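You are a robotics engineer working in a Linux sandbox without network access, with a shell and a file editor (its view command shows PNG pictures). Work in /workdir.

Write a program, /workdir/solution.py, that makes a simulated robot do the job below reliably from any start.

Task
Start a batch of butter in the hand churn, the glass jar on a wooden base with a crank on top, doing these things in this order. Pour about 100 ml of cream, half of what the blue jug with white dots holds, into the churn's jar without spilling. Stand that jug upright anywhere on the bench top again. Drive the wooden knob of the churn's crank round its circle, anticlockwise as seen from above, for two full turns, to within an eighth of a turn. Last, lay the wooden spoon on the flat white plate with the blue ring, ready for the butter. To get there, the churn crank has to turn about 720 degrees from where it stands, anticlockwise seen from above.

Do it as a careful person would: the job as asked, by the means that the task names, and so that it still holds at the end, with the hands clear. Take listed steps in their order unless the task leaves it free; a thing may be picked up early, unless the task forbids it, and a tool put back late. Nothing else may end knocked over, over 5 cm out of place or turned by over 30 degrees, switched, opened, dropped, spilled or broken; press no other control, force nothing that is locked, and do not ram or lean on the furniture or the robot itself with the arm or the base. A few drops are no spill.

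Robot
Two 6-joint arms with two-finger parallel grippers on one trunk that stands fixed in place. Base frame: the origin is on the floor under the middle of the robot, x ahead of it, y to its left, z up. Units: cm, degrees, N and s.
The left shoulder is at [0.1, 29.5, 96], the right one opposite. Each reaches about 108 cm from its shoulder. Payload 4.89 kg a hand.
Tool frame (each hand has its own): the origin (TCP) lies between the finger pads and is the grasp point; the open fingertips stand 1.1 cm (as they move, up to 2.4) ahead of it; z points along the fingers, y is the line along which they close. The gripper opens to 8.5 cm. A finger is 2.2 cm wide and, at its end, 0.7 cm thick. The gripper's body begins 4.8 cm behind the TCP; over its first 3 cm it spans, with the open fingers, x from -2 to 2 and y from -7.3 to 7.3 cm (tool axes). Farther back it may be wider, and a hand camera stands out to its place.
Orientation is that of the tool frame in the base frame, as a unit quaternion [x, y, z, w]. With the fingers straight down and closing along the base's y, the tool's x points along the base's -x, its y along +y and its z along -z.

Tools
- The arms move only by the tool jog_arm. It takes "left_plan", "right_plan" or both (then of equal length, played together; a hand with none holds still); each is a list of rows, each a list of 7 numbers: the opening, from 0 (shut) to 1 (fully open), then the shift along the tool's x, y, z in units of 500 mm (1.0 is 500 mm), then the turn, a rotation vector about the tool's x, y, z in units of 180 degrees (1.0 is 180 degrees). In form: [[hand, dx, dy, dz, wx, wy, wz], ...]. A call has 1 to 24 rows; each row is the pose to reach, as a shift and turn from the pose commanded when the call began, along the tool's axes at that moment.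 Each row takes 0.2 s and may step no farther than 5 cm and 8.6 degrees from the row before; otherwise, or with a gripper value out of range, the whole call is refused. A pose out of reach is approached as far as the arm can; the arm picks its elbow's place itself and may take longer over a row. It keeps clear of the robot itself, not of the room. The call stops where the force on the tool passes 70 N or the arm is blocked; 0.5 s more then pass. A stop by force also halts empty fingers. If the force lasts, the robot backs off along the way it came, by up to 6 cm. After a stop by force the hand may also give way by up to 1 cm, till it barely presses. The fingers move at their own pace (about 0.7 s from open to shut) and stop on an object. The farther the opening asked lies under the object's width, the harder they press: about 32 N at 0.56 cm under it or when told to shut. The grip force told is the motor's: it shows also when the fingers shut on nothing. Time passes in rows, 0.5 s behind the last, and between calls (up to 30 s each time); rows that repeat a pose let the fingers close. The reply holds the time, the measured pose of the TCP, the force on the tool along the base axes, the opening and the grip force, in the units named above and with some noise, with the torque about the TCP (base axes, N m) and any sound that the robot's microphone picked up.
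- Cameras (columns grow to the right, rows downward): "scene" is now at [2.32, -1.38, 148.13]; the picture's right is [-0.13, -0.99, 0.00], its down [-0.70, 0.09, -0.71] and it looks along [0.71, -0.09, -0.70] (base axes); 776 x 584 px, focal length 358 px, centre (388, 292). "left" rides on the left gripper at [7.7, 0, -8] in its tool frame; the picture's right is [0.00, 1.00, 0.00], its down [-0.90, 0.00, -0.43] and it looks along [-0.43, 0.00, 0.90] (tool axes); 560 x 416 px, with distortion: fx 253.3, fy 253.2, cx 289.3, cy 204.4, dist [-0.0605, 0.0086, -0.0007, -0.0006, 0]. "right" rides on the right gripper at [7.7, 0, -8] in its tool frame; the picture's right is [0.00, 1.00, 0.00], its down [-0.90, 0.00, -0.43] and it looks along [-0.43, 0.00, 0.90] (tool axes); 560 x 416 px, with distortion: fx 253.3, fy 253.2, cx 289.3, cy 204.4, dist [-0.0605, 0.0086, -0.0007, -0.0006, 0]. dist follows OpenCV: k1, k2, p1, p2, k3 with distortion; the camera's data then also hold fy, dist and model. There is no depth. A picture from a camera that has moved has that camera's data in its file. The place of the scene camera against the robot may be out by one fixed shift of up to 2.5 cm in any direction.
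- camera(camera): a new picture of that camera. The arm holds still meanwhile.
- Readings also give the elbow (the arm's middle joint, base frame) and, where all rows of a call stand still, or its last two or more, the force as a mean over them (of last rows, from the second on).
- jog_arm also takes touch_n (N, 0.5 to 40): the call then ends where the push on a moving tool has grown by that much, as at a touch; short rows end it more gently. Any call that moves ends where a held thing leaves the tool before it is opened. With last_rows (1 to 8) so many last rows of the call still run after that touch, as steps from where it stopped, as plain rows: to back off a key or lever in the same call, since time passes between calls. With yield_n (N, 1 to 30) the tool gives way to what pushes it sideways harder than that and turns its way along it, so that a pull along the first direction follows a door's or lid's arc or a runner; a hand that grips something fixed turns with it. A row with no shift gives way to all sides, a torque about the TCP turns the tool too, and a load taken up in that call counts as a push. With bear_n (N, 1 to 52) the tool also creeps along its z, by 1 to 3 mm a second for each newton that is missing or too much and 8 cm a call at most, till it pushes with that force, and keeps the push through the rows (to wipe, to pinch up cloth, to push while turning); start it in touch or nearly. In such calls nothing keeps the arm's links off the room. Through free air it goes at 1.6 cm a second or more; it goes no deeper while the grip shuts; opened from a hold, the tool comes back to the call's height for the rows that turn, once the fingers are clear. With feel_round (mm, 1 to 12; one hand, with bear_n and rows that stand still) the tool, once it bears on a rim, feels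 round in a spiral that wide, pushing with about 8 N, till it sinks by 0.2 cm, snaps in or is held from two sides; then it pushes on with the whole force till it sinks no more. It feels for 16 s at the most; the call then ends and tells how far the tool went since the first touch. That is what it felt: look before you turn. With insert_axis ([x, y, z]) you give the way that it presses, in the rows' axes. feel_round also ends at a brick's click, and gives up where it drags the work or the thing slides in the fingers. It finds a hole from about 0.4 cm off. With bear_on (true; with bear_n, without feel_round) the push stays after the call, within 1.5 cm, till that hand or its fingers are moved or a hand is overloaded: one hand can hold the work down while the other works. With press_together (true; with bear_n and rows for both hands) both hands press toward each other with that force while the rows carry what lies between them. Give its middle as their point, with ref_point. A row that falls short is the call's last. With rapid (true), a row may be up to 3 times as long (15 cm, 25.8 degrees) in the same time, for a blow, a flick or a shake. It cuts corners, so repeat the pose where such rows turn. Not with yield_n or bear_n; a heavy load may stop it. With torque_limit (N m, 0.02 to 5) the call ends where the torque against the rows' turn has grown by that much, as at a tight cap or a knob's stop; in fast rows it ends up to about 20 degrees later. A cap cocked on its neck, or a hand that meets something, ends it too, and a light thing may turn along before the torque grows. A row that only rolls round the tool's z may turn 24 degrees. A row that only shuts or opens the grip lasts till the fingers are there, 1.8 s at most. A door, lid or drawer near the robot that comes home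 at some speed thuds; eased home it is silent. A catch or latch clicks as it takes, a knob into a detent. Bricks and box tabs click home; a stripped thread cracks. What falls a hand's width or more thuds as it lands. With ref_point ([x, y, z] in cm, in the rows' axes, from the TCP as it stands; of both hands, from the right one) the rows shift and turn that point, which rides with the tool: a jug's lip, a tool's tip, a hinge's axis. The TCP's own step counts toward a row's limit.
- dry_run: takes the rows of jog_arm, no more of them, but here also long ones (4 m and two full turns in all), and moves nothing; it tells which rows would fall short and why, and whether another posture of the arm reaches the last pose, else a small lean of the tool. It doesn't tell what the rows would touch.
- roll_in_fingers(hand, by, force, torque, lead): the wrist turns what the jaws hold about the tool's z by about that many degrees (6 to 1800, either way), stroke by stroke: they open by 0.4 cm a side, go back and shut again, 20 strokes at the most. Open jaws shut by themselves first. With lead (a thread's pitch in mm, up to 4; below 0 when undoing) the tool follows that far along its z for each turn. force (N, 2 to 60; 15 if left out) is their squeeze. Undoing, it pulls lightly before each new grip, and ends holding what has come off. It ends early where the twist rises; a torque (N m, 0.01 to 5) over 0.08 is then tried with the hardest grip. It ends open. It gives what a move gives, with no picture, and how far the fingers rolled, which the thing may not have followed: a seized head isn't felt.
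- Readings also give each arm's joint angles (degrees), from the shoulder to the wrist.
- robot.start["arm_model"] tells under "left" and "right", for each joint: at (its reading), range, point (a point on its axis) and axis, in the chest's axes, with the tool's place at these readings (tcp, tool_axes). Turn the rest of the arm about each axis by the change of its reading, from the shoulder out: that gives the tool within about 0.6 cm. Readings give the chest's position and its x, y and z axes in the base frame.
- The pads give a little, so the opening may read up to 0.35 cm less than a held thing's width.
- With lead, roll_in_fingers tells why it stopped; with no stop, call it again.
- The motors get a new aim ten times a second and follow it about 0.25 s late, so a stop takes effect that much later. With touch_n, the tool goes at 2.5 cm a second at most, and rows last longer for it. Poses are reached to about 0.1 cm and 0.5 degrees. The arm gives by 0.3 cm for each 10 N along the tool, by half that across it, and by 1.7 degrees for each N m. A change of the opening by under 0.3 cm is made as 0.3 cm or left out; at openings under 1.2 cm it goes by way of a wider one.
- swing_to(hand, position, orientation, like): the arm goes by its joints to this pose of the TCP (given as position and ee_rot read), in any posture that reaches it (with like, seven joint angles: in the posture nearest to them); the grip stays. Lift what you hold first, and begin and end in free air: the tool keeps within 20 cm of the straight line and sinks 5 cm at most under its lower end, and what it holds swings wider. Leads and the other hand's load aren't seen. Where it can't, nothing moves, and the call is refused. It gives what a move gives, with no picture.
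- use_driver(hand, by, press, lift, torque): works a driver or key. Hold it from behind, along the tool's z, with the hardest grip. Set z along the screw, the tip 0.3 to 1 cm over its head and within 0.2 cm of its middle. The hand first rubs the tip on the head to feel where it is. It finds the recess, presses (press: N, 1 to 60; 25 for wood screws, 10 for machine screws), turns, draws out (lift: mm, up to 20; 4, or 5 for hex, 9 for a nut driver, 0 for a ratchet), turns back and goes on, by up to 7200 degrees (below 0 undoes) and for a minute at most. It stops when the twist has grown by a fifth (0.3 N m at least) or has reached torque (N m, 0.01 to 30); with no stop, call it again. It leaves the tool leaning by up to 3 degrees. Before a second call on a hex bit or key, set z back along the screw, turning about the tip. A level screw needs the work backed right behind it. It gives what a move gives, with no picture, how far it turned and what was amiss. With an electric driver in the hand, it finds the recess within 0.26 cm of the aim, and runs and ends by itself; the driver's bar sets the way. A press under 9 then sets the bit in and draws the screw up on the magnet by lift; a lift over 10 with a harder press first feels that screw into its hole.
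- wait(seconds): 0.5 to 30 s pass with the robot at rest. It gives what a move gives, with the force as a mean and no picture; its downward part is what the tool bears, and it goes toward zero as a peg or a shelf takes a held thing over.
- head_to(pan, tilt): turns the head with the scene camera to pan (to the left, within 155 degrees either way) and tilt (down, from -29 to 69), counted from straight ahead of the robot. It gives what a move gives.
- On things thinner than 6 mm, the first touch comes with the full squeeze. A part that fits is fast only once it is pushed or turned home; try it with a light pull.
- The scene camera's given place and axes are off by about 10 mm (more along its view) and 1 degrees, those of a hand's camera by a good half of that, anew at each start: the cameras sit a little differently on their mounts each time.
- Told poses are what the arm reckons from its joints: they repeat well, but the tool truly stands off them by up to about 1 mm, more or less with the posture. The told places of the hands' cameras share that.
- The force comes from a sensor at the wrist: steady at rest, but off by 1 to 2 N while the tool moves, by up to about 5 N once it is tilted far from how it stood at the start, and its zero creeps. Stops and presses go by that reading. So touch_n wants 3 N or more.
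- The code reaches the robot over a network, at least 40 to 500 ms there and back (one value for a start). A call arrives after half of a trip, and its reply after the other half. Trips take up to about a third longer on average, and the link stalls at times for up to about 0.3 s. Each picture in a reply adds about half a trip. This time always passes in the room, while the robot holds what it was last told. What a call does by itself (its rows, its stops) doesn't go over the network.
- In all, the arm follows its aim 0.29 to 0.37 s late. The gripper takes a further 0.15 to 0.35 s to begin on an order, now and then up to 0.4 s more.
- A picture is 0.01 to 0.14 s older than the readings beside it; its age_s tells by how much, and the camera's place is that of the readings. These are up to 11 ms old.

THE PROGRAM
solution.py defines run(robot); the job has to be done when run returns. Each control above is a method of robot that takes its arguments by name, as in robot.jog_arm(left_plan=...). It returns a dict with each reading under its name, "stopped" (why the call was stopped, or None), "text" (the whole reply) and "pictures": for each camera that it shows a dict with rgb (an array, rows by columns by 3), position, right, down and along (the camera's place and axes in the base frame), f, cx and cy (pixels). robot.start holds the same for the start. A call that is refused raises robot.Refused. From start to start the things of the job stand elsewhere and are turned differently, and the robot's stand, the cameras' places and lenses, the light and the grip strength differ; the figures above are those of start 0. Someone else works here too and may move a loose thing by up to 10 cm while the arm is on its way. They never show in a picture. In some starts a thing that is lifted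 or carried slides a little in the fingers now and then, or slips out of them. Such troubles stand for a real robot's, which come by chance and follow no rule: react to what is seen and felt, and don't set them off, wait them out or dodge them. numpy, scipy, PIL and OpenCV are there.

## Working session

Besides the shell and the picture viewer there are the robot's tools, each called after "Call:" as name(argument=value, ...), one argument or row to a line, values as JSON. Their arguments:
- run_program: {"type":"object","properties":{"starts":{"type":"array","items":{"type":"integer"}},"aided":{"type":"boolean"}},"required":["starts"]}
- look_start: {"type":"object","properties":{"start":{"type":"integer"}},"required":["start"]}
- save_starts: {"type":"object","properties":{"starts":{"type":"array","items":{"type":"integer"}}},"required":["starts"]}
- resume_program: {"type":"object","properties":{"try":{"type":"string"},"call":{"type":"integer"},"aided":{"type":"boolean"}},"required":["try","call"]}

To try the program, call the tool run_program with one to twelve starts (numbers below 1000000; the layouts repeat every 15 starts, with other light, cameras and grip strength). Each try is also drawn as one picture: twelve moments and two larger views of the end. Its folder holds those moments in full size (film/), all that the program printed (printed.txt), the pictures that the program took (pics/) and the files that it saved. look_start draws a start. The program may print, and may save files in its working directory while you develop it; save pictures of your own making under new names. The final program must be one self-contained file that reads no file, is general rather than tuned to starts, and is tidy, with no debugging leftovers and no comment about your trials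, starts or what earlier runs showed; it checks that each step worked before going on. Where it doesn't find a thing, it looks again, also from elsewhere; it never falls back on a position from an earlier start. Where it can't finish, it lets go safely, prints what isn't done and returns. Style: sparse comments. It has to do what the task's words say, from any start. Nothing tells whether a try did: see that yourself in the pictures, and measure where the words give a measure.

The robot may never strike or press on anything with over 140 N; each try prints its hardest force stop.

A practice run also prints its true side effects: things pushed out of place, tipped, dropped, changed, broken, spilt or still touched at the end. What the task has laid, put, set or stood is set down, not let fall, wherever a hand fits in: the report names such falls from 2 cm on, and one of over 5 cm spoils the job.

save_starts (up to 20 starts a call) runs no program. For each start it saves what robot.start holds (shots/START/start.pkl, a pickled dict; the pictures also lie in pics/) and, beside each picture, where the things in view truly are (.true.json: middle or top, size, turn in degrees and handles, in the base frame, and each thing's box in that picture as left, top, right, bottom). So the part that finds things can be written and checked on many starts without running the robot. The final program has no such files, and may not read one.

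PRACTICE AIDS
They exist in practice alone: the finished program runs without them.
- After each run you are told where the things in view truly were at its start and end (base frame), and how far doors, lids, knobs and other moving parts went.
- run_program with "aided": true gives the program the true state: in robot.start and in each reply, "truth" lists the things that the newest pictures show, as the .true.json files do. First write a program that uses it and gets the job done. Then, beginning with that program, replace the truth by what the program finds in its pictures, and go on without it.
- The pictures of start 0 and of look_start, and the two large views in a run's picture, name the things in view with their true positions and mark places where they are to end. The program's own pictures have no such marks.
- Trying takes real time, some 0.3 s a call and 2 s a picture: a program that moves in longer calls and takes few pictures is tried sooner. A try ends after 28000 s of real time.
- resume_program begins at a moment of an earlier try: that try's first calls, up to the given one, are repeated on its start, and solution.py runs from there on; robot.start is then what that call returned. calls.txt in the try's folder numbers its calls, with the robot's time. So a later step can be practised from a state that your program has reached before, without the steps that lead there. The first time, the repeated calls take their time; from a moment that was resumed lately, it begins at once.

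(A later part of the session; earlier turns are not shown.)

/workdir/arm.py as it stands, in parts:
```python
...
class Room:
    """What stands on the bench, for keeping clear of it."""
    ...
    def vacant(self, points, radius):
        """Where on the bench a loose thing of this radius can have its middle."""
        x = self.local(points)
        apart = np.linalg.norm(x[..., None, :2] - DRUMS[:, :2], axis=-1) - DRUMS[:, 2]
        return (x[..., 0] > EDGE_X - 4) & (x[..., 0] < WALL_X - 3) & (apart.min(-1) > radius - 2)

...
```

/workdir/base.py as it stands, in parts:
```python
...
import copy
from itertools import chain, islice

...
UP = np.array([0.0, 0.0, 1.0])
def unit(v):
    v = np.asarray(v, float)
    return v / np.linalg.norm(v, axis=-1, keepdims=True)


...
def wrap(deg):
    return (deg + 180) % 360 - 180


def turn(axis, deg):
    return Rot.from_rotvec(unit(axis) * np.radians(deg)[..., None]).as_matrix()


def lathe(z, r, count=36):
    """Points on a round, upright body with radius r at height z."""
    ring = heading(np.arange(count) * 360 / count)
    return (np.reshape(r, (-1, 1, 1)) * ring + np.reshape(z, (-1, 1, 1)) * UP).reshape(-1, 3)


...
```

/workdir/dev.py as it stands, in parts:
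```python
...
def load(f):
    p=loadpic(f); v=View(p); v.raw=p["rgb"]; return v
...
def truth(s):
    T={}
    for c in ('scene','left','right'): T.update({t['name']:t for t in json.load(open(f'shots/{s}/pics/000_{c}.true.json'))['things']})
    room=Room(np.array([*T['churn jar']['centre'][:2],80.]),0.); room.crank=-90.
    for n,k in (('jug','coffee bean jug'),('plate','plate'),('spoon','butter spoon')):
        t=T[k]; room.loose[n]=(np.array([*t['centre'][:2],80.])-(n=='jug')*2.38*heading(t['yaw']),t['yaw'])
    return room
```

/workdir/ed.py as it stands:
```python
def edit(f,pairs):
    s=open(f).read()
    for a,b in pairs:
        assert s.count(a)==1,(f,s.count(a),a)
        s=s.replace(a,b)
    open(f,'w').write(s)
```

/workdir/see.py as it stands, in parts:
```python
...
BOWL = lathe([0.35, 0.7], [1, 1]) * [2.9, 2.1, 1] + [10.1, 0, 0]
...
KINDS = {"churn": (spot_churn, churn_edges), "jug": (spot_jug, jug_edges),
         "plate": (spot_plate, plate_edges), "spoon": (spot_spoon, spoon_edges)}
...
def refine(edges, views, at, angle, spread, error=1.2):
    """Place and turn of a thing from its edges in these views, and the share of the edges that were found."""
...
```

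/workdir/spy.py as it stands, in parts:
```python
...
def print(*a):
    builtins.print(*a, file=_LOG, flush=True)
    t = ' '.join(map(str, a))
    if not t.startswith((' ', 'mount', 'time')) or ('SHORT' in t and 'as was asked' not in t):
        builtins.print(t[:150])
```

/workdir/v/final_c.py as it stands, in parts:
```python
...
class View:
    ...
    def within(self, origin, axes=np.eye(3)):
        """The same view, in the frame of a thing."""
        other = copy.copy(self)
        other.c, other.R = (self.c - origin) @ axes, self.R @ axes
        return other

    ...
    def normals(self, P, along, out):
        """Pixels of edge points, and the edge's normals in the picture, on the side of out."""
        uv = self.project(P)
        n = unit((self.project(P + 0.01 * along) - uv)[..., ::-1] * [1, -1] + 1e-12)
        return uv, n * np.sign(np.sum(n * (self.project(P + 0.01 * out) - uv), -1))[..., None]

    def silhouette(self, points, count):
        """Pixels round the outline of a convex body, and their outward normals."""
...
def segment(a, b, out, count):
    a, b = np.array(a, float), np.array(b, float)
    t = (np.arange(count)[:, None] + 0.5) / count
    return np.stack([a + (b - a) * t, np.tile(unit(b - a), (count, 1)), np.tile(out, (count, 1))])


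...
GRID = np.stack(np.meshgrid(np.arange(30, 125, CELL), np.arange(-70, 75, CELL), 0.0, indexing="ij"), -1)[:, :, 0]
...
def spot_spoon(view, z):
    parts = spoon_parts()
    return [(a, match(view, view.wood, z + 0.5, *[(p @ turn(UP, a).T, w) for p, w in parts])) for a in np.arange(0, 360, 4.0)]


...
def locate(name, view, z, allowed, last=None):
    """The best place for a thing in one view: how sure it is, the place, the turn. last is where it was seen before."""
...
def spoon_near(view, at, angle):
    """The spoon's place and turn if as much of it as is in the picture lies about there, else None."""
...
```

View /workdir/runs/024_start91/film.png

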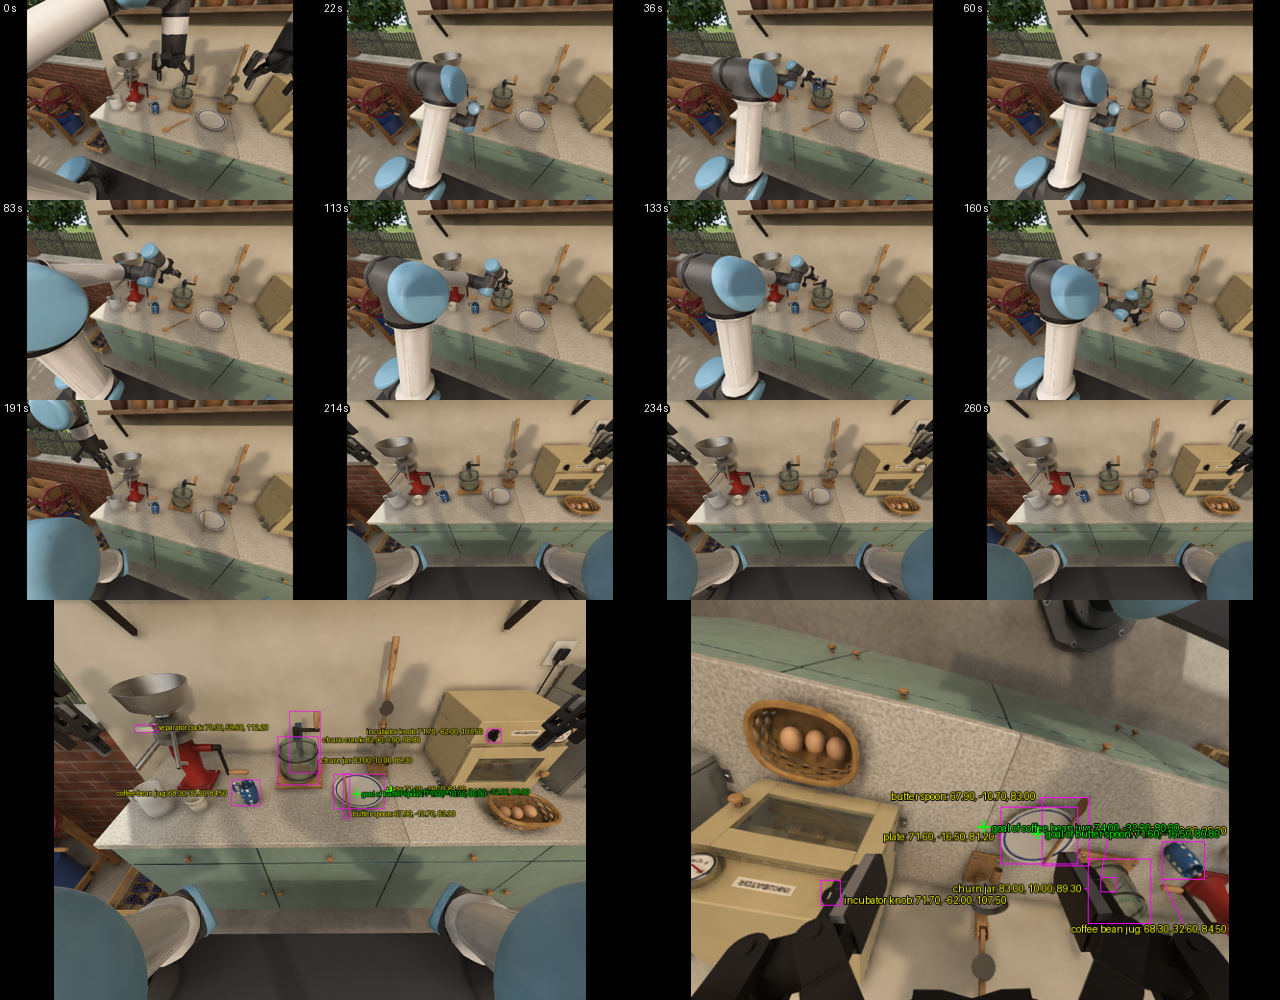

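```bash
cd /workdir && ls runs/024_start91 runs/024_start91/pics | head -120; tail -62 runs/024_start91/calls.txt | cut -c1-160 | paste - - - ; cat see.py
```

```text
runs/024_start91:
calls.txt
film
film.png
pics
printed.txt
solution.py

runs/024_start91/pics:
000_left.json
000_left.png
000_right.json
000_right.png
000_scene.json
000_scene.png
004_left.json
004_left.png
006_left.json
006_left.png
009_left.json
009_left.png
011_left.json
011_left.png
014_left.json
014_left.png
016_left.json
016_left.png
020_left.json
020_left.png
023_left.json
023_left.png
025_left.json
025_left.png
029_left.json
029_left.png
032_left.json
032_left.png
036_left.json
036_left.png
043_left.json
043_left.png
046_left.json
046_left.png
048_left.json
048_left.png
066_left.json
066_left.png
069_left.json
069_left.png
071_left.json
071_left.png
073_left.json
073_left.png
085_left.json
085_left.png
088_left.json
088_left.png
090_left.json
090_left.png
095_left.json
095_left.png
096_right.json
096_right.png
097_scene.json
097_scene.png
099_left.json
099_left.png
101_left.json
101_left.png
104_left.json
104_left.png
108_left.json
108_left.png
109_right.json
109_right.png
110_scene.json
110_scene.png
112_left.json
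112_left.png
114_left.json
114_left.png
117_left.json
117_left.png
121_left.json
121_left.png
122_right.json
122_right.png
123_scene.json
123_scene.png
125_left.json
125_left.png
127_left.json
127_left.png
129_left.json
129_left.png
134_left.json
134_left.png
135_right.json
135_right.png
136_scene.json
136_scene.png
52 155.4 s jog_arm	53 155.6 s camera	54 157.8 s jog_arm
55 158.0 s camera	56 160.4 s jog_arm	57 162.9 s jog_arm
58 164.3 s jog_arm	59 166.2 s jog_arm	60 168.5 s jog_arm
61 171.8 s jog_arm	62 173.4 s jog_arm	63 175.8 s jog_arm
64 178.7 s jog_arm	65 178.9 s camera	66 181.3 s jog_arm
67 181.4 s camera	68 184.2 s jog_arm	69 184.4 s camera
70 189.3 s jog_arm	71 191.0 s jog_arm	72 192.5 s head_to
73 192.7 s camera	74 193.0 s camera	75 193.3 s camera
76 199.6 s jog_arm	77 199.8 s camera	78 202.4 s jog_arm
79 202.6 s camera	80 205.3 s jog_arm	81 205.5 s camera
82 210.1 s jog_arm	83 211.6 s jog_arm	84 212.8 s head_to
85 213.0 s camera	86 213.3 s camera	87 213.5 s camera
88 219.8 s jog_arm	89 220.0 s camera	90 222.4 s jog_arm
91 222.6 s camera	92 225.5 s jog_arm	93 225.7 s camera
94 230.3 s jog_arm	95 231.8 s jog_arm	96 233.0 s head_to
97 233.2 s camera	98 233.6 s camera	99 233.9 s camera
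100 240.3 s jog_arm	101 240.5 s camera	102 242.9 s jog_arm
103 243.1 s camera	104 245.9 s jog_arm	105 246.1 s camera
106 250.6 s jog_arm	107 252.1 s jog_arm	108 253.3 s head_to
109 253.5 s camera	110 253.9 s camera	111 254.2 s camera
112 258.4 s jog_arm	113 260.1 s jog_arm	


CELL = 0.4
GRID = np.stack(np.meshgrid(np.arange(30, 125, CELL), np.arange(-70, 75, CELL), 0.0, indexing="ij"), -1)[:, :, 0]
JUG_Z, JUG_RS = np.array([[0, 1, 2.5, 4.5, 6.5, 9], [2.96, 3.21, 3.36, 3.44, 3.38, RIM_R + 0.03]])
JUG = lathe(JUG_Z, JUG_RS)
JUG_LOOP = np.array([(4.3, 7.6), (5.8, 7.8), (7.2, 7.3), (7.9, 6.0), (7.7, 4.4), (6.6, 3.2), (5.0, 2.6)])
KNOB = lathe(KNOB_Z + np.linspace(-3.8, 3.2, 9), KNOB_R - 0.5 * (np.linspace(-3.8, 3.2, 9) / 3.5) ** 2, 24)
HUB = lathe([22.4, 25.4], [1.4, 1.4])
BOWL = lathe([0.35, 0.7], [1, 1]) * [2.9, 2.1, 1] + [10.1, 0, 0]


def ring(r, first=0, last=360):
    return r * heading(np.linspace(first, last, int(r * (last - first) / 25), endpoint=False))


def match(view, image, z, *parts):
    """For each place on the bench, the weighted mean of the image at points around it, at height z."""
    key = id(image), z
    if key not in view.charts:
        view.charts[key] = image, sample(image, view.project(GRID + z * UP), 0)
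    half = int(max(np.abs(points).max() for points, _ in parts) / CELL) + 2
    kernel = np.zeros((2 * half + 1,) * 2, np.float32)
    for points, weight in parts:
        np.add.at(kernel, tuple(np.round(points[:, :2] / CELL).astype(int).T + half), weight / len(points))
    return cv2.filter2D(view.charts[key][1], -1, kernel, borderType=cv2.BORDER_CONSTANT)


def dark_lines(image):
    return np.clip(cv2.morphologyEx(image, cv2.MORPH_BLACKHAT, np.ones((9, 9), np.uint8)) / 0.4, 0, 1)


def spot_churn(view, z):
    dark, front = dark_lines(view.light), np.array([(-7.8, y, 0) for y in np.r_[-10:-4:0.5, 4.5:10.5:0.5]])
    hoop = match(view, dark, z + 14.5, (ring(8.6), 1), (ring(7.2), -0.3), (ring(10), -0.3))
    board = match(view, view.wood, z + 1.8, (front, 1), (front - [3.5, 0, 0], -1))
    return [(0, np.sqrt(np.clip(hoop, 0, 1) * np.clip(board, 0, 1)))]


def spot_jug(view, z):
    disc = np.vstack([ring(r) for r in (1, 2, 2.8)])
    body = sum(match(view, view.blue, z + h, (disc, 1)) for h in (1.5, 4.5, 7.5)) / 3
    return [(0, body - match(view, view.blue, z + 4.5, (ring(8), 1)))]


def spot_plate(view, z):
    line = dark_lines(view.light + view.red)
    return [(0, match(view, line, z + 1.8, (ring(9.7), 1), (np.vstack([ring(r) for r in (3, 6, 8.2)]), -1)))]


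def spoon_parts():
    """Points on the spoon and around it, with the weights for wood seen there."""
    line = np.outer(np.arange(-12.6, 7, 0.4), [1, 0, 0])
    bowl = np.vstack([ring(r) for r in (1, 1.6)]) * [1.4, 1, 1] + [10.1, 0, 0]
    beside = np.vstack([line[:-2] + [0, 1.8, 0], line[:-2] - [0, 1.8, 0]])
    beyond = np.vstack([ring(3.1, -120, 120) * [1.3, 1, 1] + [10.1, 0, 0], line[:6] - [3, 0, 0]])
    return (line, 0.65), (bowl, 0.35), (beside, -0.9), (beyond, -0.4)


def spot_spoon(view, z):
    parts = spoon_parts()
    return [(a, match(view, view.wood, z + 0.5, *[(p @ turn(UP, a).T, w) for p, w in parts])) for a in np.arange(0, 360, 4.0)]


def churn_edges(view):
    found = [(view.light, *view.arc(z, r, middle, span, count, sign)) for z, r, middle, span, count, sign in (
        (14, 8.65, 0, 65, 26, 1), (15, 8.55, 0, 65, 26, -1), (4, 8.65, 0, 55, 12, 1), (15, 8.6, 180, 55, 12, 1))]
    board = [segment((-8.6, -10, 0.1), (-8.6, 10, 0.1), (1, 0, 0), 20)]
    for s in (-1, 1):
        z = 0.1 if s * view.c[1] > 11 else 1.7
        board.append(segment((-8, 10.9 * s, z), (-3, 10.9 * s, z), (0, -s, 0), 8))
    found.append((view.red, *view.normals(*np.concatenate(board, 1))))
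    return found + [(view.light, *view.silhouette(HUB, 16))]


def jug_edges(view):
    return [(view.red, *view.silhouette(JUG, 60)), (view.red, *view.arc(JUG_H, RIM_R - JUG_WALL, 0, 55, 16, -1))]


def plate_edges(view):
    image = view.light
    return [(image, *view.arc(z, r, 0, 176, 45, sign)) for z, r, sign in ((1.63, 9.35, -1), (1.92, 10.0, 1))]


def spoon_edges(view):
    stem = [segment((-13, -0.3, 0.4), (-13, 0.3, 0.4), (1, 0, 0), 4)]
    for s in (-1, 1):
        z = 0.1 if s * view.c[1] > 0 else 0.7
        stem.append(segment((-12.5, 0.57 * s, z), (6.5, 0.57 * s, z), (0, -s, 0), 20))
    uv, n = view.silhouette(BOWL, 24)
    return [(view.red, *view.normals(*np.concatenate(stem, 1))), (view.red, uv, -n)]


def knob_edges(view):
    uv, n = view.silhouette(KNOB, 40)
    return [(view.red, uv, -n)]


KINDS = {"churn": (spot_churn, churn_edges), "jug": (spot_jug, jug_edges),
         "plate": (spot_plate, plate_edges), "spoon": (spot_spoon, spoon_edges)}


def reaches_for(view, at, error):
    """Search ranges in pixels, from that many cm down."""
    first = np.clip(error * view.K[0, 0] / np.linalg.norm(view.c - at), 5, 40)
    return np.geomspace(first, max(2, first / 5), 4)


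def refine(edges, views, at, angle, spread, error=1.2):
    """Place and turn of a thing from its edges in these views, and the share of the edges that were found."""
    def outline(x):
        return [e for view in views for e in edges(view.within(x[:3], turn(UP, x[3])))]

    x, share = fit_edges(outline, np.r_[at, angle], np.array(spread, float), reaches_for(views[0], at, error), 0.1)
    return x[:3], x[3], share


def locate(name, view, z, allowed, last=None):
    """The best place for a thing in one view: how sure it is, the place, the turn. last is where it was seen before."""
    spot, edges = KINDS[name]
    angle, score = max(spot(view, z), key=lambda s: s[1][allowed].max())
    peak = GRID[allowed][np.argmax(score[allowed])]
    nudges = np.vstack([np.zeros(3), 1.2 * heading(np.arange(0, 360, 90))])[:5 if name == "jug" else 1]
    starts = [(score[allowed].max(), peak + nudge, angle) for nudge in nudges]
    if last is not None and name != "spoon":
        there = score[np.linalg.norm((GRID - last)[..., :2], axis=-1) < 1.5].max(initial=0)
        starts.append((there + 0.1 * (there > 0.15), last * [1, 1, 0], 0))
    best = (0.0, None, None)
    for score, at, angle in starts:
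        if score > 0.1:
            at, angle, share = refine(edges, [view], at + z * UP, angle, (1.5, 1.5, 0.03, 3))
            best = max(best, (score * share, at, angle), key=lambda b: b[0])
    return best


def jug_near(view, at):
    """The jug's place if it stands about there, else None."""
    found, _, share = refine(jug_edges, [view], at, 0, (1.5, 1.5, 0.03, 3))
    print('  near', round(share, 2), found - at)  #DBG
    return np.r_[found[:2], at[2]] if share > 0.32 and np.linalg.norm(found - at) < 1.2 else None


def spoon_near(view, at, angle):
    """The spoon's place and turn if as much of it as is in the picture lies about there, else None."""
    found, angle, _ = refine(spoon_edges, [view], at, angle, (1, 1, 0.03, 3))
    line, bowl, beside, beyond = (sample(view.wood, view.within(found + 0.5 * UP, turn(UP, angle)).project(points))
                                  for points, _ in spoon_parts())
    if np.isfinite(line).sum() < 15:
        return None
    fit = np.nanmean(np.r_[line, bowl]) - np.nanmean(np.r_[beside, 0]) - 0.5 * np.nanmean(np.r_[beyond, 0])
    print('  near', round(fit, 2), np.isfinite(line).sum(), found - at, angle)  #DBG
    return (np.r_[found[:2], at[2]], angle) if fit > 0.7 else None


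def handle_of(view, at):
    """The way the jug's handle points, from a steep view."""
    view = view.within(at)
    angles = np.arange(0, 360, 3.0)
    loop = np.stack([np.interp(np.arange(0, 6.1, 0.25), np.arange(7), k) for k in JUG_LOOP.T], 1)
    uv = view.project(heading(angles)[:, None] * loop[:, :1] + UP * loop[:, 1:])
    body = np.zeros(view.blue.shape, np.float32)
    cv2.fillConvexPoly(body, cv2.convexHull(view.project(JUG * [1.1, 1.1, 1]).astype(np.int32)), 1)
    score = sample((view.blue - 0.08) * (1 - body), uv, 0).sum(1)
    score = sum(np.roll(score, k) for k in range(-2, 3))
    return angles[np.argmax(score)]


def level_of(view, at, most):
    """How high the cream stands over the jug's foot, from its edge on the far wall; None if it doesn't show."""
    view = view.within(at)
    levels = np.arange(0.6, most, 0.04)
    h = heading(bearing(view.c) + np.linspace(135, 225, 31))
    P = (np.interp(levels, JUG_Z, JUG_RS) - JUG_WALL - 0.06)[:, None, None] * h + levels[:, None, None] * UP
    mouth = P + (view.c - P) * (JUG_H - P[..., 2:]) / (view.c[2] - P[..., 2:])
    seen = np.hypot(mouth[..., 0], mouth[..., 1]) < RIM_R - JUG_WALL - 0.15
    uv, n = view.normals(P, np.cross(UP, h), h)
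    image = view.light + view.red
    step = np.sort(np.where(seen, sample(image, uv - 1.3 * n, 0) - sample(image, uv + 1.3 * n, 0), 0), 1)
    score = step[:, 4:24].mean(1)
    top = np.maximum(score - 0.8 * score.max(), 0) * (np.abs(levels - levels[score.argmax()]) < 0.5)
    print('  level score', score.max().round(2))  #DBG
    return top @ levels / top.sum() if score.max() > 0.08 else None


def crank_of(view, room):
    """The crank's angle, and the share of the knob's outline that was found there."""
    angles = np.arange(-180, 180, 1.0)
    centres = room.knob(angles)[:, None] + np.outer([-2, -1, 0, 1, 2], UP)
    side = unit(np.cross(centres - view.c, UP))

    def wood(points):
        return sample(view.wood, view.project(points), 0).mean(1)

    score = sum(wood(centres + s * 0.7 * side) - wood(centres + s * 1.9 * side) for s in (-1, 1))
    score += wood(centres[:, :1] - 1.2 * UP) + wood(centres[:, 4:] + 0.7 * UP) - wood(centres[:, 4:] + 2.2 * UP)
    first = angles[np.argmax(score)]
    x, share = fit_edges(lambda x: knob_edges(view.within(room.knob(x[0]) + (x[1] - KNOB_Z) * UP)), [first, 0],
                         np.array([8, 0.3]), reaches_for(view, room.knob(first), 0.8), 0.1)
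    return x[0], share


def off_jug(points):
    """About how far points lie outside a jug that stands at the origin with its handle along x."""
    x, y, z = np.moveaxis(points, -1, 0)
    body = np.maximum(np.hypot(x, y) - np.interp(z, JUG_Z, JUG_RS), np.abs(z - JUG_H / 2) - JUG_H / 2)
    handle = np.hypot(np.hypot(x - 5.0, z - 5.25) - 2.55, y) - 0.8
    return np.maximum(np.minimum(body, handle), 0)


class Tracker:
    """Follows the jug in the fingers, against the picture taken when it was gripped."""

    BLURS = (10, 6, 3, 1.5)
    SPREAD = np.array([1, 0.3, 1, 2, 10, 6])

    def __init__(self, view, p, R, hold):
        pitch, rim, handle = self.hold = hold
        self.axes = under(0, pitch).T
        self.foot = rim - JUG_H * self.axes[:, 2]
        self.middle = -self.foot @ self.axes
        self.x, self.sure = np.zeros(6), True
        view = view.within(p, R).within(self.foot, self.axes)
        body = np.zeros(view.blue.shape, np.uint8)
        cv2.fillConvexPoly(body, cv2.convexHull(view.project(JUG).astype(np.int32)), 1)
        self.layers = []
        for blur in self.BLURS:
            step = int(blur / 2) + 2
            near = cv2.dilate(body, np.ones((int(2 * blur) + 15,) * 2, np.uint8))
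            uv = np.argwhere(near[::step, ::step])[:, ::-1] * float(step)
            P = view.c + view.rays(uv)[:, None] * np.arange(2, 22, 0.1)[:, None]
            P = P[np.arange(len(P)), np.argmin(off_jug(P @ turn(UP, handle)), 1)]
            self.layers.append((P, sample(cv2.GaussianBlur(view.blue, (0, 0), blur), uv, 0)))

    def moved(self, P, x):
        return (P - self.middle) @ Rot.from_rotvec(np.radians(x[3:])).as_matrix().T + self.middle + x[:3]

    def firm(self):
        return self.sure and np.linalg.norm(self.x[:3]) < 1.4 and abs(self.x[4]) < 15

    def lowest(self, p, R):
        return (p + (self.foot + self.moved(JUG, self.x) @ self.axes.T) @ R.T)[:, 2].min()

    def fit(self, view, images, x):
        for image, (P, was) in zip(images, self.layers):
            def misfit(x):
                return sample(image, view.project(self.moved(P, x)), 0) - was

            for _ in range(8):
                r = misfit(x)
                J = np.array([misfit(x + d) - misfit(x - d) for d in np.diag(0.02 * self.SPREAD)]).T / 0.04
                w = 1 / (1 + (r / 0.15) ** 2)
                x = x - self.SPREAD * np.linalg.solve(J.T * w @ J + 2 * np.eye(6), J.T * w @ r + 2 * x / self.SPREAD)
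        return np.nan_to_num(np.corrcoef(was, was + misfit(x))[0, 1]), x

    def follow(self, view, p, R):
        """The hold as it now is, or as it was last seen."""
        view = view.within(p, R).within(self.foot, self.axes)
        images = [cv2.GaussianBlur(view.blue, (0, 0), blur) for blur in self.BLURS]
        best = self.fit(view, images, self.x)
        for slide in (1, 2, 3, 4) if best[0] < 0.7 else ():
            best = max(best, self.fit(view, images, self.x - [0, 0, slide, 0, 0, 0]), key=lambda b: b[0])
        self.sure = best[0] > 0.55
        self.agreement = best[0]  #DBG
        if self.sure:
            self.x = best[1]
        return self.hold[0] - self.x[4], self.foot + self.axes @ self.moved(JUG_H * UP, self.x), self.hold[2] + self.x[5]
```

```bash
cd /workdir && cat dev.py | head -60; cat cam.py | sed -n 1,110p; cat mont.py
```

```text
import json,pickle,glob,os
exec(open('base.py').read()+open('cam.py').read()+open('world.py').read()+open('see.py').read()+open('arm.py').read()+open('pour.py').read()+open('plans.py').read())
from mont import mont
np.set_printoptions(precision=2,suppress=True,linewidth=170)
def loadpic(f):
    f=f.replace('.png','').replace('.json','')
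    p=json.load(open(f+'.json')); p['rgb']=cv2.imread(f+'.png')[:,:,::-1].copy(); return p
def load(f):
    p=loadpic(f); v=View(p); v.raw=p["rgb"]; return v
def crop(v,P,half,scale,curves=(),grid=False):
    u,w=v.project(P); x0,y0=int(u-half),int(w-half)
    M=np.array([[scale,0,-x0*scale],[0,scale,-y0*scale]],float)
    im=cv2.warpAffine(v.raw[:,:,::-1],M,(2*half*scale,2*half*scale),flags=cv2.INTER_CUBIC)
    for c in curves:
        for q in v.project(c).reshape(-1,2):
            cv2.circle(im,(int(round((q[0]-x0)*scale)),int(round((q[1]-y0)*scale))),1,(0,255,255),-1)
    if grid:
        for k in range(0,2*half):
            if (x0+k)%20==0: cv2.line(im,(k*scale,0),(k*scale,8),(0,255,0),1); cv2.putText(im,str(x0+k),(k*scale-12,22),0,0.4,(0,255,0))
            if (y0+k)%20==0: cv2.line(im,(0,k*scale),(8,k*scale),(0,255,0),1); cv2.putText(im,str(y0+k),(10,k*scale+4),0,0.4,(0,255,0))
    return im
def circle(c,r,n=40):
    a=np.linspace(0,2*np.pi,n,endpoint=False); return np.array(c)+r*np.c_[np.cos(a),np.sin(a),0*a]
def tri(vs,uvs):
    A=np.zeros((3,3));b=np.zeros(3)
    for v,uv in zip(vs,uvs):
        d=v.rays([uv])[0];M=np.eye(3)-np.outer(d,d);A+=M;b+=M@v.c
    return np.linalg.solve(A,b)
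def draw(v,O,P=None,half=None,scale=2):
    if P is None: x0=y0=0; size=(v.raw.shape[1]*scale,v.raw.shape[0]*scale)
    else:
        u,w=v.project(P); x0,y0=int(u-half),int(w-half); size=(2*half*scale,)*2
    M=np.array([[scale,0,-x0*scale],[0,scale,-y0*scale]],float)
    im=cv2.warpAffine(np.ascontiguousarray(v.raw[:,:,::-1]),M,size,flags=cv2.INTER_CUBIC)
    for o in O:
        for p,n in zip(o[1],o[2]):
            a=(p-[x0,y0])*scale
            if np.abs(a).max()>1e4: continue
            cv2.circle(im,tuple(np.round(a).astype(int).tolist()),1,(0,255,255),-1)
            cv2.line(im,tuple(np.round(a+3*n).astype(int).tolist()),tuple(np.round(a+6*n).astype(int).tolist()),(0,255,0),1)
    return im
class Fake:
    def __init__(s,n): s.start=pickle.load(open(f'shots/{n}/start.pkl','rb'))
def truth(s):
    T={}
    for c in ('scene','left','right'): T.update({t['name']:t for t in json.load(open(f'shots/{s}/pics/000_{c}.true.json'))['things']})
    room=Room(np.array([*T['churn jar']['centre'][:2],80.]),0.); room.crank=-90.
    for n,k in (('jug','coffee bean jug'),('plate','plate'),('spoon','butter spoon')):
        t=T[k]; room.loose[n]=(np.array([*t['centre'][:2],80.])-(n=='jug')*2.38*heading(t['yaw']),t['yaw'])
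    return room


class View:
    """A picture with its camera; mount is the camera's offset in its own axes (cm, degrees)."""

    def __init__(self, pic, mount=np.zeros(6)):
        self.rgb = cv2.GaussianBlur(np.asarray(pic["rgb"])[:, :, :3].astype(np.float32), (0, 0), 0.7)
        self.told = np.array(pic["position"], float), np.array([pic["right"], pic["down"], pic["along"]], float)
        self.K = np.array([[pic["f"], 0, pic["cx"]], [0, pic.get("fy", pic["f"]), pic["cy"]], [0, 0, 1.0]])
        self.dist = np.array(pic.get("dist", np.zeros(5)), float)
        self.place(mount)
        self.charts = {}
        log = np.log(self.rgb + 12)
        self.light = log.mean(2)
        self.red = log[:, :, 0] - log[:, :, 2]
        tint = self.red - np.median(self.red[self.light > np.median(self.light)])
        self.wood, self.blue = np.clip((tint - 0.15) / 0.3, 0, 1), np.clip((-tint - 0.3) / 0.3, 0, 1)

    def place(self, mount):
        c, R = self.told
        self.c, self.R = c + mount[:3] @ R, Rot.from_rotvec(np.radians(mount[3:])).as_matrix() @ R
        return self

    def within(self, origin, axes=np.eye(3)):
        """The same view, in the frame of a thing."""
        other = copy.copy(self)
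        other.c, other.R = (self.c - origin) @ axes, self.R @ axes
        return other

    def project(self, P):
        X = (np.asarray(P, float) - self.c) @ self.R.T
        z = np.maximum(X[..., 2], 1e-3)
        x, y = X[..., 0] / z, X[..., 1] / z
        k1, k2, p1, p2, k3 = self.dist
        r2 = np.minimum(x * x + y * y, 3.0)
        g = 1 + r2 * (k1 + r2 * (k2 + r2 * k3))
        u = x * g + 2 * p1 * x * y + p2 * (r2 + 2 * x * x)
        v = y * g + p1 * (r2 + 2 * y * y) + 2 * p2 * x * y
        return np.stack([self.K[0, 0] * u + self.K[0, 2], self.K[1, 1] * v + self.K[1, 2]], -1)

    def rays(self, uv):
        n = cv2.undistortPoints(np.asarray(uv, float).reshape(-1, 1, 2), self.K, self.dist).reshape(-1, 2)
        return unit(np.c_[n, np.ones(len(n))] @ self.R)

    def normals(self, P, along, out):
        """Pixels of edge points, and the edge's normals in the picture, on the side of out."""
        uv = self.project(P)
        n = unit((self.project(P + 0.01 * along) - uv)[..., ::-1] * [1, -1] + 1e-12)
        return uv, n * np.sign(np.sum(n * (self.project(P + 0.01 * out) - uv), -1))[..., None]

    def silhouette(self, points, count):
        """Pixels round the outline of a convex body, and their outward normals."""
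        uv = self.project(points)
        hull = uv[cv2.convexHull(uv.astype(np.float32), returnPoints=False)[:, 0]]
        middle = uv.mean(0)
        a = np.arctan2(*(hull - middle).T)
        at = np.arange(count)[:, None] * 2 * np.pi / count + [-0.02, 0, 0.02]
        edge = np.stack([np.interp(at, a, hull[:, k], period=2 * np.pi) for k in (0, 1)], -1)
        return edge[:, 1], unit((edge[:, 2] - edge[:, 0])[:, ::-1] * [-1, 1] + 1e-12)

    def arc(self, z, r, middle, span, count, sign):
        """Pixels and normals of a level arc round the origin; middle 0 is the side near the camera."""
        h = heading(bearing(self.c) + middle + np.linspace(-span, span, count))
        return self.normals(r * h + UP * z, np.cross(UP, h), sign * h)


def sample(image, uv, outside=np.nan):
    flat = np.clip(uv, -9, 5000).astype(np.float32).reshape(-1, 2)
    size = len(flat)
    flat = np.resize(flat, (size // 1000 + 1, 1000, 2))
    got = cv2.remap(image, flat, None, cv2.INTER_LINEAR, borderMode=cv2.BORDER_CONSTANT, borderValue=(outside,) * 4)
    return got.reshape(-1, *image.shape[2:])[:size].reshape(uv.shape[:-1] + image.shape[2:])


def seek(image, uv, n, reach, least):
    """Along each normal, the offset of the steepest rise of the image, and whether there is one."""
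    s = np.arange(-reach - 1.5, reach + 1.6, 0.5)
    line = sample(image, uv[:, None] + n[:, None] * s[:, None])
    rise = np.nan_to_num(line[:, 4:] - line[:, :-4], nan=-1.0)
    s = s[2:-2]
    k = np.argmax(rise[:, 1:-1] * (1 - 0.3 * (s[1:-1] / reach) ** 2), 1) + 1
    a, b, c = (rise[np.arange(len(k)), k + j] for j in (-1, 0, 1))
    shift = np.clip(0.5 * (c - a) / np.maximum(2 * b - a - c, 1e-6), -1, 1)
    return s[k] + 0.5 * shift, b > least


def fit_edges(outline, x, spread, reaches, least):
    """Fit the parameters x, good to about spread, of outline(x): a list of (image, pixels, normals).

    Returns them with the share of the outline that lies on an edge.
    """
    first = x = np.array(x, float)
    for reach in reaches:
        parts = outline(x)
        offset, ok = (np.concatenate(f) for f in zip(*(seek(*part, reach, least) for part in parts)))
        uv, n = (np.concatenate([part[k] for part in parts]) for k in (1, 2))
        nudged = [np.concatenate([part[1] for part in outline(x + 0.02 * d)]) for d in np.diag(spread)]
        J = np.sum((np.array(nudged) - uv) * n, -1).T / 0.02
        step, scale = np.zeros(len(x)), float(reach)
        for _ in range(10):
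            w = ok / (1 + ((offset - J @ step) / scale) ** 2)
            step = np.linalg.solve(J.T * w @ J + 0.25 * np.eye(len(x)), J.T * w @ offset + 0.25 * (first - x) / spread)
            scale = max(0.5, reach / 5, 0.7 * scale)
        x = x + step * spread
    return x, np.mean(ok & (np.abs(offset - J @ step) < max(1.0, reach / 2)))


def segment(a, b, out, count):
    a, b = np.array(a, float), np.array(b, float)
    t = (np.arange(count)[:, None] + 0.5) / count
import cv2,numpy as np,sys
def mont(files,out,cols=2,scale=1.0):
    ims=[cv2.imread(f) if isinstance(f,str) else f for f in files]
    ims=[cv2.resize(i,None,fx=scale,fy=scale,interpolation=cv2.INTER_CUBIC if scale>1 else cv2.INTER_AREA) for i in ims]
    h=max(i.shape[0] for i in ims);w=max(i.shape[1] for i in ims)
    rows=(len(ims)+cols-1)//cols
    M=np.zeros((rows*h,cols*w,3),np.uint8)
    for k,i in enumerate(ims):
        M[k//cols*h:k//cols*h+i.shape[0],k%cols*w:k%cols*w+i.shape[1]]=i
    cv2.imwrite(out,M)
if __name__=='__main__':
    mont(sys.argv[4:],sys.argv[1],int(sys.argv[2]),float(sys.argv[3]))
```

```bash
cd /workdir && python - <<'E'
from PIL import Image
import glob
fs=[f'runs/024_start91/pics/{n}.png' for n in ('085_left','088_left','090_left','099_left','101_left','104_left')]
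W=Image.new('RGB',(560*3,416*2))
for i,f in enumerate(fs): W.paste(Image.open(f),(560*(i%3),416*(i//3)))
W.save('/tmp/m91.png')
E
```

```text
(no output)
```

View /tmp/m91.png

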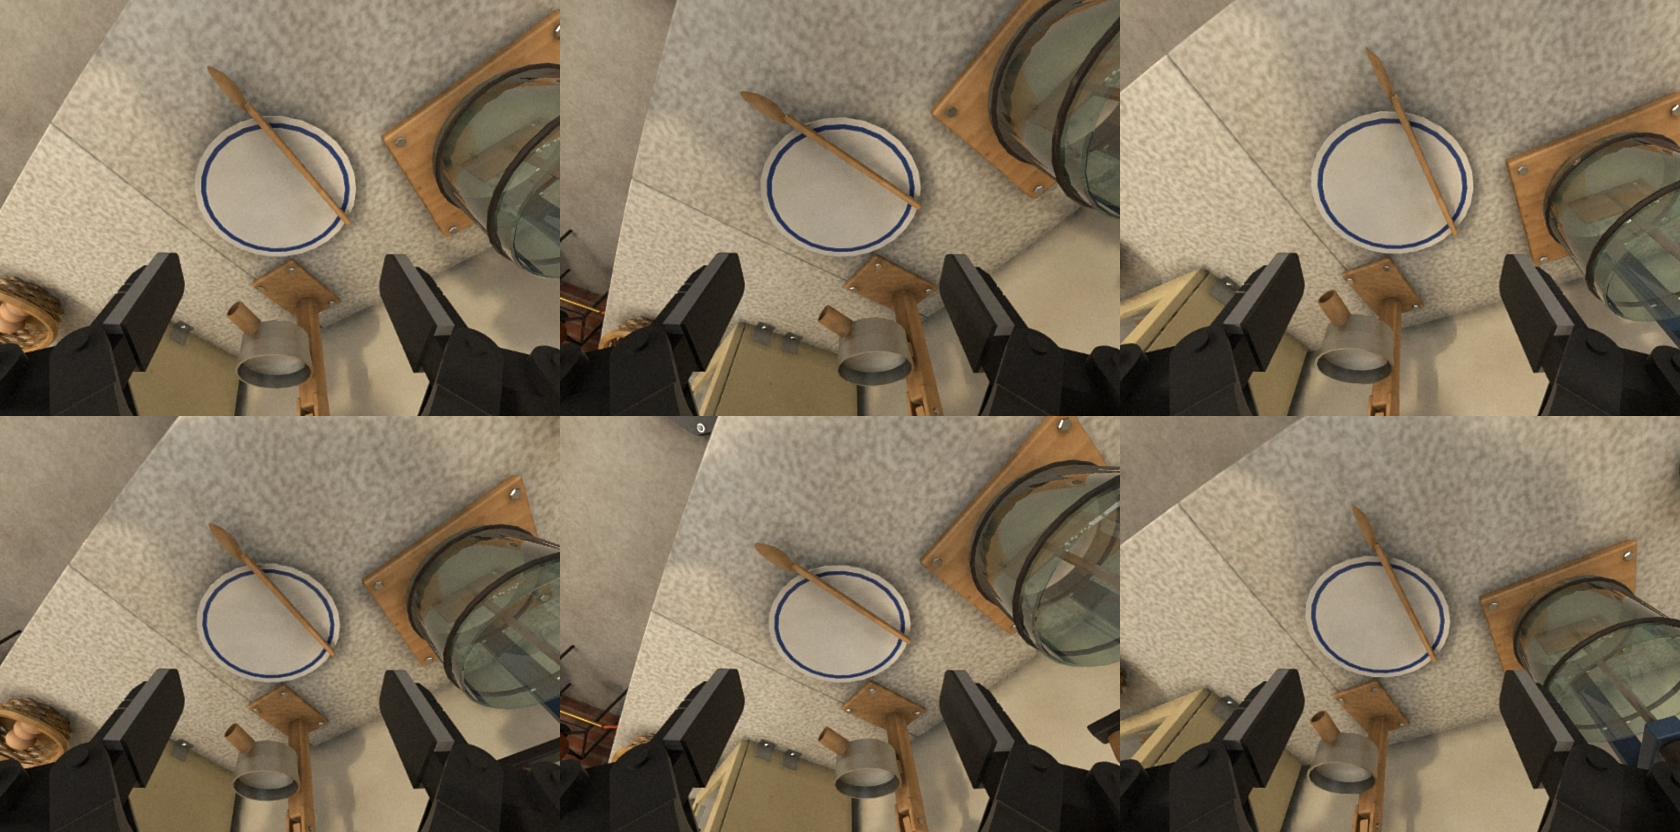

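```bash
cd /workdir && cat > t17.py <<'E'
from dev import *
import sys
room=Room(np.array([83,10,80.]),0.)
allowed=room.vacant(GRID,0.6)&(np.linalg.norm((GRID-[68,-10.7,0])[...,:2],axis=-1)<25)
for n in ('085_left','088_left','090_left','099_left','101_left','104_left','095_left','096_right','097_scene'):
    v=load(f'runs/024_start91/pics/{n}')
    for z in (80,82.3):
        angle,score=max(spot_spoon(v,z),key=lambda s:s[1][allowed].max())
        sure,at,a=locate('spoon',v,z,allowed)
        print(n,z,'score',round(float(score[allowed].max()),2),angle,'sure',round(sure,2),at,round(a,1),spoon_near(v,at,a) is not None)
E
python t17.py
```

```text
  near 0.64 49 [-0.07  0.01  0.  ] 178.41699493676208
085_left 80 score 0.72 180.0 sure 0.27 [ 70.16 -11.53  80.  ] 178.3 False
  near 0.66 49 [-0. -0. -0.] 0.34164991530225597
085_left 82.3 score 0.72 0.0 sure 0.24 [ 67.4  -10.92  82.3 ] 0.3 False
  near 0.68 49 [ 0.12 -0.05 -0.  ] 178.06546931562278
088_left 80 score 0.73 180.0 sure 0.19 [ 67.46 -11.69  80.  ] 177.6 False
  near 0.7 49 [-0.02  0.    0.  ] 178.52953111309935
088_left 82.3 score 0.73 180.0 sure 0.27 [ 68.32 -11.09  82.29] 178.6 False
  near 0.63 49 [ 0.69  0.14 -0.  ] -0.269662128788245
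090_left 80 score 0.7 0.0 sure 0.26 [ 67.5  -11.41  80.  ] -1.4 False
  near 0.61 49 [ 0.91 -0.33  0.  ] 178.66658514265617
090_left 82.3 score 0.69 180.0 sure 0.25 [ 68.54 -10.89  82.3 ] 178.6 False
  near 0.65 49 [-0.64  0.   -0.  ] 177.5457007028965
099_left 80 score 0.75 180.0 sure 0.26 [ 68.09 -11.93  80.  ] 178.0 False
  near 0.71 49 [ 0.07 -0.01 -0.01] 178.16104415058047
099_left 82.3 score 0.76 180.0 sure 0.29 [ 68.49 -11.02  82.3 ] 178.0 True
  near 0.71 49 [ 0.18 -0.   -0.  ] 177.25016271409217
101_left 80 score 0.77 180.0 sure 0.23 [ 67.42 -12.01  80.  ] 177.3 True
  near 0.74 49 [-0.02  0.   -0.  ] 177.32762205485113
101_left 82.3 score 0.78 180.0 sure 0.25 [ 68.33 -10.97  82.29] 177.5 True
  near 0.63 49 [0.02 0.02 0.01] -0.2735950043816287
104_left 80 score 0.69 0.0 sure 0.29 [ 68.13 -11.76  80.  ] -0.3 False
  near 0.65 49 [ 0. -0. -0.] 0.20163356234469715
104_left 82.3 score 0.71 0.0 sure 0.24 [ 67.89 -11.14  82.3 ] 0.2 False
  near 0.72 49 [ 0.01  0.   -0.  ] 179.2068137478335
095_left 80 score 0.7 180.0 sure 0.44 [ 68.95 -15.6   80.  ] 179.3 True
  near 0.68 49 [-0.06 -0.02  0.  ] 178.9430355712065
095_left 82.3 score 0.67 180.0 sure 0.5 [ 68.34 -12.89  82.3 ] 179.2 False
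  near 0.71 49 [ 0.28 -0.02  0.  ] 179.78760916989685
096_right 80 score 0.77 180.0 sure 0.51 [70.4  -8.34 80.  ] 179.8 True
  near 0.69 49 [ 0.02 -0.    0.  ] 179.1648921865882
096_right 82.3 score 0.76 180.0 sure 0.53 [ 68.7  -10.03  82.3 ] 179.2 False
  near 0.41 49 [ 0.03 -0.02  0.  ] 175.7822033565851
097_scene 80 score 0.54 176.0 sure 0.19 [90.67 -0.29 80.  ] 175.7 False
  near 0.44 49 [ 0.   -0.02  0.  ] 175.55612878974955
097_scene 82.3 score 0.57 176.0 sure 0.19 [88.09 -0.28 82.3 ] 175.5 False
```

```bash
cd /workdir && cp see.py v/see_c.py && python - <<'E'
from ed import edit
edit('see.py',[
("BOWL = lathe([0.35, 0.7], [1, 1]) * [2.9, 2.1, 1] + [10.1, 0, 0]","BOWL = lathe([-0.05, 0.3], [1, 1]) * [2.9, 2.1, 1] + [10.1, 0, 0]"),
('''def spoon_parts():
''','''def spoon_parts(flat=True):
'''),
("for r in (1, 1.6)]) * [1.4, 1, 1] + [10.1, 0, 0]","for r in (1, 1.6)]) * [1.4, flat, 1] + [10.1, 0, 0]"),
('''def spoon_edges(view):
    stem = [segment((-13, -0.3, 0.4), (-13, 0.3, 0.4), (1, 0, 0), 4)]
    for s in (-1, 1):
        z = 0.1 if s * view.c[1] > 0 else 0.7
        stem.append(segment((-12.5, 0.57 * s, z), (6.5, 0.57 * s, z), (0, -s, 0), 20))
    uv, n = view.silhouette(BOWL, 24)
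    return [(view.red, *view.normals(*np.concatenate(stem, 1))), (view.red, uv, -n)]
''','''def spoon_edges(view, height=0.4, roll=0):
    view = view.within(height * UP, turn([1, 0, 0], roll))
    across = unit([0, view.c[2], -view.c[1]])
    stem = [segment(-0.3 * across - [13, 0, 0], 0.3 * across - [13, 0, 0], (1, 0, 0), 4)]
    for out in (across, -across):
        corner = np.sign(out) * [0, 0.57, 0.3]
        stem.append(segment(corner - [12.5, 0, 0], corner + [6.5, 0, 0], -out, 20))
    uv, n = view.silhouette(BOWL, 24)
    return [(view.red, *view.normals(*np.concatenate(stem, 1))), (view.red, uv, -n)]


def spoon_on_its_side(view):
    return spoon_edges(view, 0.6, 90)
'''),
('''"spoon": (spot_spoon, spoon_edges)}''','''"spoon": (spot_spoon, spoon_edges, spoon_on_its_side)}'''),
('''    spot, edges = KINDS[name]
''','''    spot, *outlines = KINDS[name]
'''),
('''    if last is not None and name != "spoon":
''','''    if name == "spoon":
        starts.append((0.9 * starts[0][0], peak, angle + 180))
    elif last is not None:
'''),
('''    for score, at, angle in starts:
        if score > 0.1:
''','''    for (score, at, angle), edges in product(starts, outlines):
        if score > 0.1:
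'''),
('''    found, angle, _ = refine(spoon_edges, [view], at, angle, (1, 1, 0.03, 3))
''','''    flat, rolled = (refine(edges, [view], at, angle, (1, 1, 0.03, 3)) for edges in KINDS["spoon"][1:])
    is_flat = flat[2] > 0.9 * rolled[2]
    found, angle, _ = flat if is_flat else rolled
'''),
("for points, _ in spoon_parts())\n    if np.isfinite","for points, _ in spoon_parts(is_flat))\n    if np.isfinite"),
("print('  near', round(fit, 2), np.isfinite","print('  near', round(fit, 2), is_flat, round(flat[2], 2), round(rolled[2], 2), np.isfinite"),
])
edit('base.py',[("from itertools import chain, islice","from itertools import chain, islice, product")])
E
python t17.py; grep -h "pinched" runs/02[13]*/log.txt runs/01[5-9]*/log.txt 2>/dev/null | awk '{print $2}' | sort | uniq -c; ls t*.py; grep -l "spoon" t*.py
```

```text
  near 0.95 False 0.4 0.72 49 [0. 0. 0.] 179.06622319587234
085_left 80 score 0.72 180.0 sure 0.5 [ 69.93 -11.62  80.  ] 179.1 True
  near 0.99 False 0.28 0.79 49 [-0.02  0.    0.01] 179.58216868063107
085_left 82.3 score 0.72 0.0 sure 0.5 [ 68.08 -11.05  82.31] 179.6 True
  near 0.92 False 0.32 0.69 49 [-0.02  0.    0.  ] 179.75628216787436
088_left 80 score 0.73 180.0 sure 0.51 [ 66.85 -11.76  80.  ] 179.8 True
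  near 0.99 False 0.37 0.74 49 [-0.04  0.    0.  ] 179.6147756893491
088_left 82.3 score 0.73 180.0 sure 0.52 [ 67.95 -10.94  82.3 ] 179.6 True
  near 0.95 False 0.34 0.74 49 [ 0.05 -0.    0.  ] -0.3733253501297413
090_left 80 score 0.7 0.0 sure 0.51 [ 67.47 -11.31  80.  ] -0.4 True
  near 0.98 False 0.37 0.74 49 [-0.01 -0.    0.  ] 179.36628232628073
090_left 82.3 score 0.69 180.0 sure 0.49 [ 68.35 -11.05  82.3 ] 179.3 True
  near 0.92 False 0.31 0.74 49 [-0.48  0.02 -0.  ] 179.7048872627888
099_left 80 score 0.75 180.0 sure 0.54 [ 67.89 -12.04  80.  ] 179.7 True
  near 0.99 False 0.38 0.71 49 [0.01 0.   0.  ] 179.3879232037999
099_left 82.3 score 0.76 180.0 sure 0.56 [ 68.22 -11.18  82.3 ] 179.5 True
  near 0.93 False 0.28 0.69 49 [-0.01 -0.   -0.  ] 179.84634999039937
101_left 80 score 0.77 180.0 sure 0.54 [ 67.54 -12.17  80.  ] 179.8 True
  near 0.99 False 0.31 0.71 49 [-0.01  0.    0.  ] 179.44681561929283
101_left 82.3 score 0.78 180.0 sure 0.55 [ 68.01 -11.08  82.3 ] 179.5 True
  near 0.91 False 0.34 0.78 49 [-0.  0.  0.] 179.55957695091786
104_left 80 score 0.69 0.0 sure 0.47 [ 67.65 -11.83  80.  ] 179.6 True
  near 0.97 False 0.35 0.84 49 [0.01 0.   0.01] 179.57096374877085
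104_left 82.3 score 0.71 0.0 sure 0.51 [ 68.27 -11.28  82.31] 179.6 True
  near 0.76 False 0.63 0.71 49 [ 0.08  0.   -0.  ] 180.45739859090733
095_left 80 score 0.7 180.0 sure 0.53 [ 68.92 -15.43  80.  ] 180.4 True
  near 0.68 True 0.69 0.62 49 [ 0.01 -0.01  0.  ] 179.32728337120935
095_left 82.3 score 0.67 180.0 sure 0.47 [ 68.27 -12.87  82.3 ] 179.4 False
  near 0.93 False 0.72 0.81 49 [0.03 0.   0.  ] 180.1740966162311
096_right 80 score 0.77 180.0 sure 0.61 [70.63 -8.59 80.  ] 180.2 True
  near 0.7 True 0.74 0.81 49 [-0.14  0.26  0.  ] 178.96009457622858
096_right 82.3 score 0.76 180.0 sure 0.61 [ 68.77 -10.31  82.29] 180.5 False
  near 0.13 True 0.4 0.43 49 [0.17 0.26 0.  ] 180.30915409754766
097_scene 80 score 0.54 176.0 sure 0.23 [87.53 -1.15 80.  ] 180.1 False
  near 0.13 True 0.38 0.37 49 [ 0.16  0.24 -0.  ] 180.2293971505245
097_scene 82.3 score 0.57 176.0 sure 0.21 [84.21 -1.08 82.3 ] 179.9 False
      2 1.18
      6 1.19
     16 1.2
      4 1.21
t.py
t10.py
t11.py
t12.py
t13.py
t14.py
t15.py
t16.py
t17.py
t2.py
t3.py
t4.py
t5.py
t6.py
t7.py
t8.py
t9.py
t10.py
t11.py
t12.py
t13.py
t14.py
t15.py
t16.py
t17.py
t4.py
t5.py
```

```bash
cd /workdir && cat > t18.py <<'E'
from dev import *
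import sys
old={}
exec(open('base.py').read()+open('cam.py').read()+open('world.py').read()+open('v/see_c.py').read(),old)
rows=[]
for s in range(int(sys.argv[1]),int(sys.argv[2])):
    room=truth(s); at0,a0=room.loose['spoon']
    allowed=room.vacant(GRID,0.6); away=allowed&(np.linalg.norm((GRID-at0)[...,:2],axis=-1)>22)
    for c in ('left','right','scene'):
        v=load(f'shots/{s}/pics/000_{c}'); r=[s,('left','right','scene').index(c)]
        for f in (old['locate'],locate):
            sure,at,a=f('spoon',v,80.,allowed)
            r+=[sure,99 if at is None else np.linalg.norm((at-at0)[:2]),0 if at is None else abs(wrap(a-a0)),f('spoon',v,80.,away)[0]]
        rows.append(r)
np.save(f'/tmp/r{sys.argv[1]}.npy',rows)
E
(OMP_NUM_THREADS=1 python t18.py 0 30 & OMP_NUM_THREADS=1 python t18.py 30 60; wait); python - <<'E'
import numpy as np
np.set_printoptions(precision=2,suppress=True,linewidth=170)
R=np.vstack([np.load('/tmp/r0.npy'),np.load('/tmp/r30.npy')])
for n,o in (('old',2),('new',6)):
    acc=R[:,o]>0.4
    print(n,'accepted',acc.sum(),'of',len(R),'far wrong',(acc&(R[:,o+1]>7)).sum(),'reversed',(acc&(R[:,o+2]>90)).sum(),'false max',np.sort(R[:,o+3])[-6:])
print(R[(R[:,6]>0.4)&((R[:,7]>7)|(R[:,8]>20))])
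E
```

```text
old accepted 178 of 180 far wrong 0 reversed 0 false max [0.28 0.28 0.29 0.29 0.29 0.31]
new accepted 178 of 180 far wrong 0 reversed 0 false max [0.34 0.34 0.34 0.35 0.36 0.38]
[]
```

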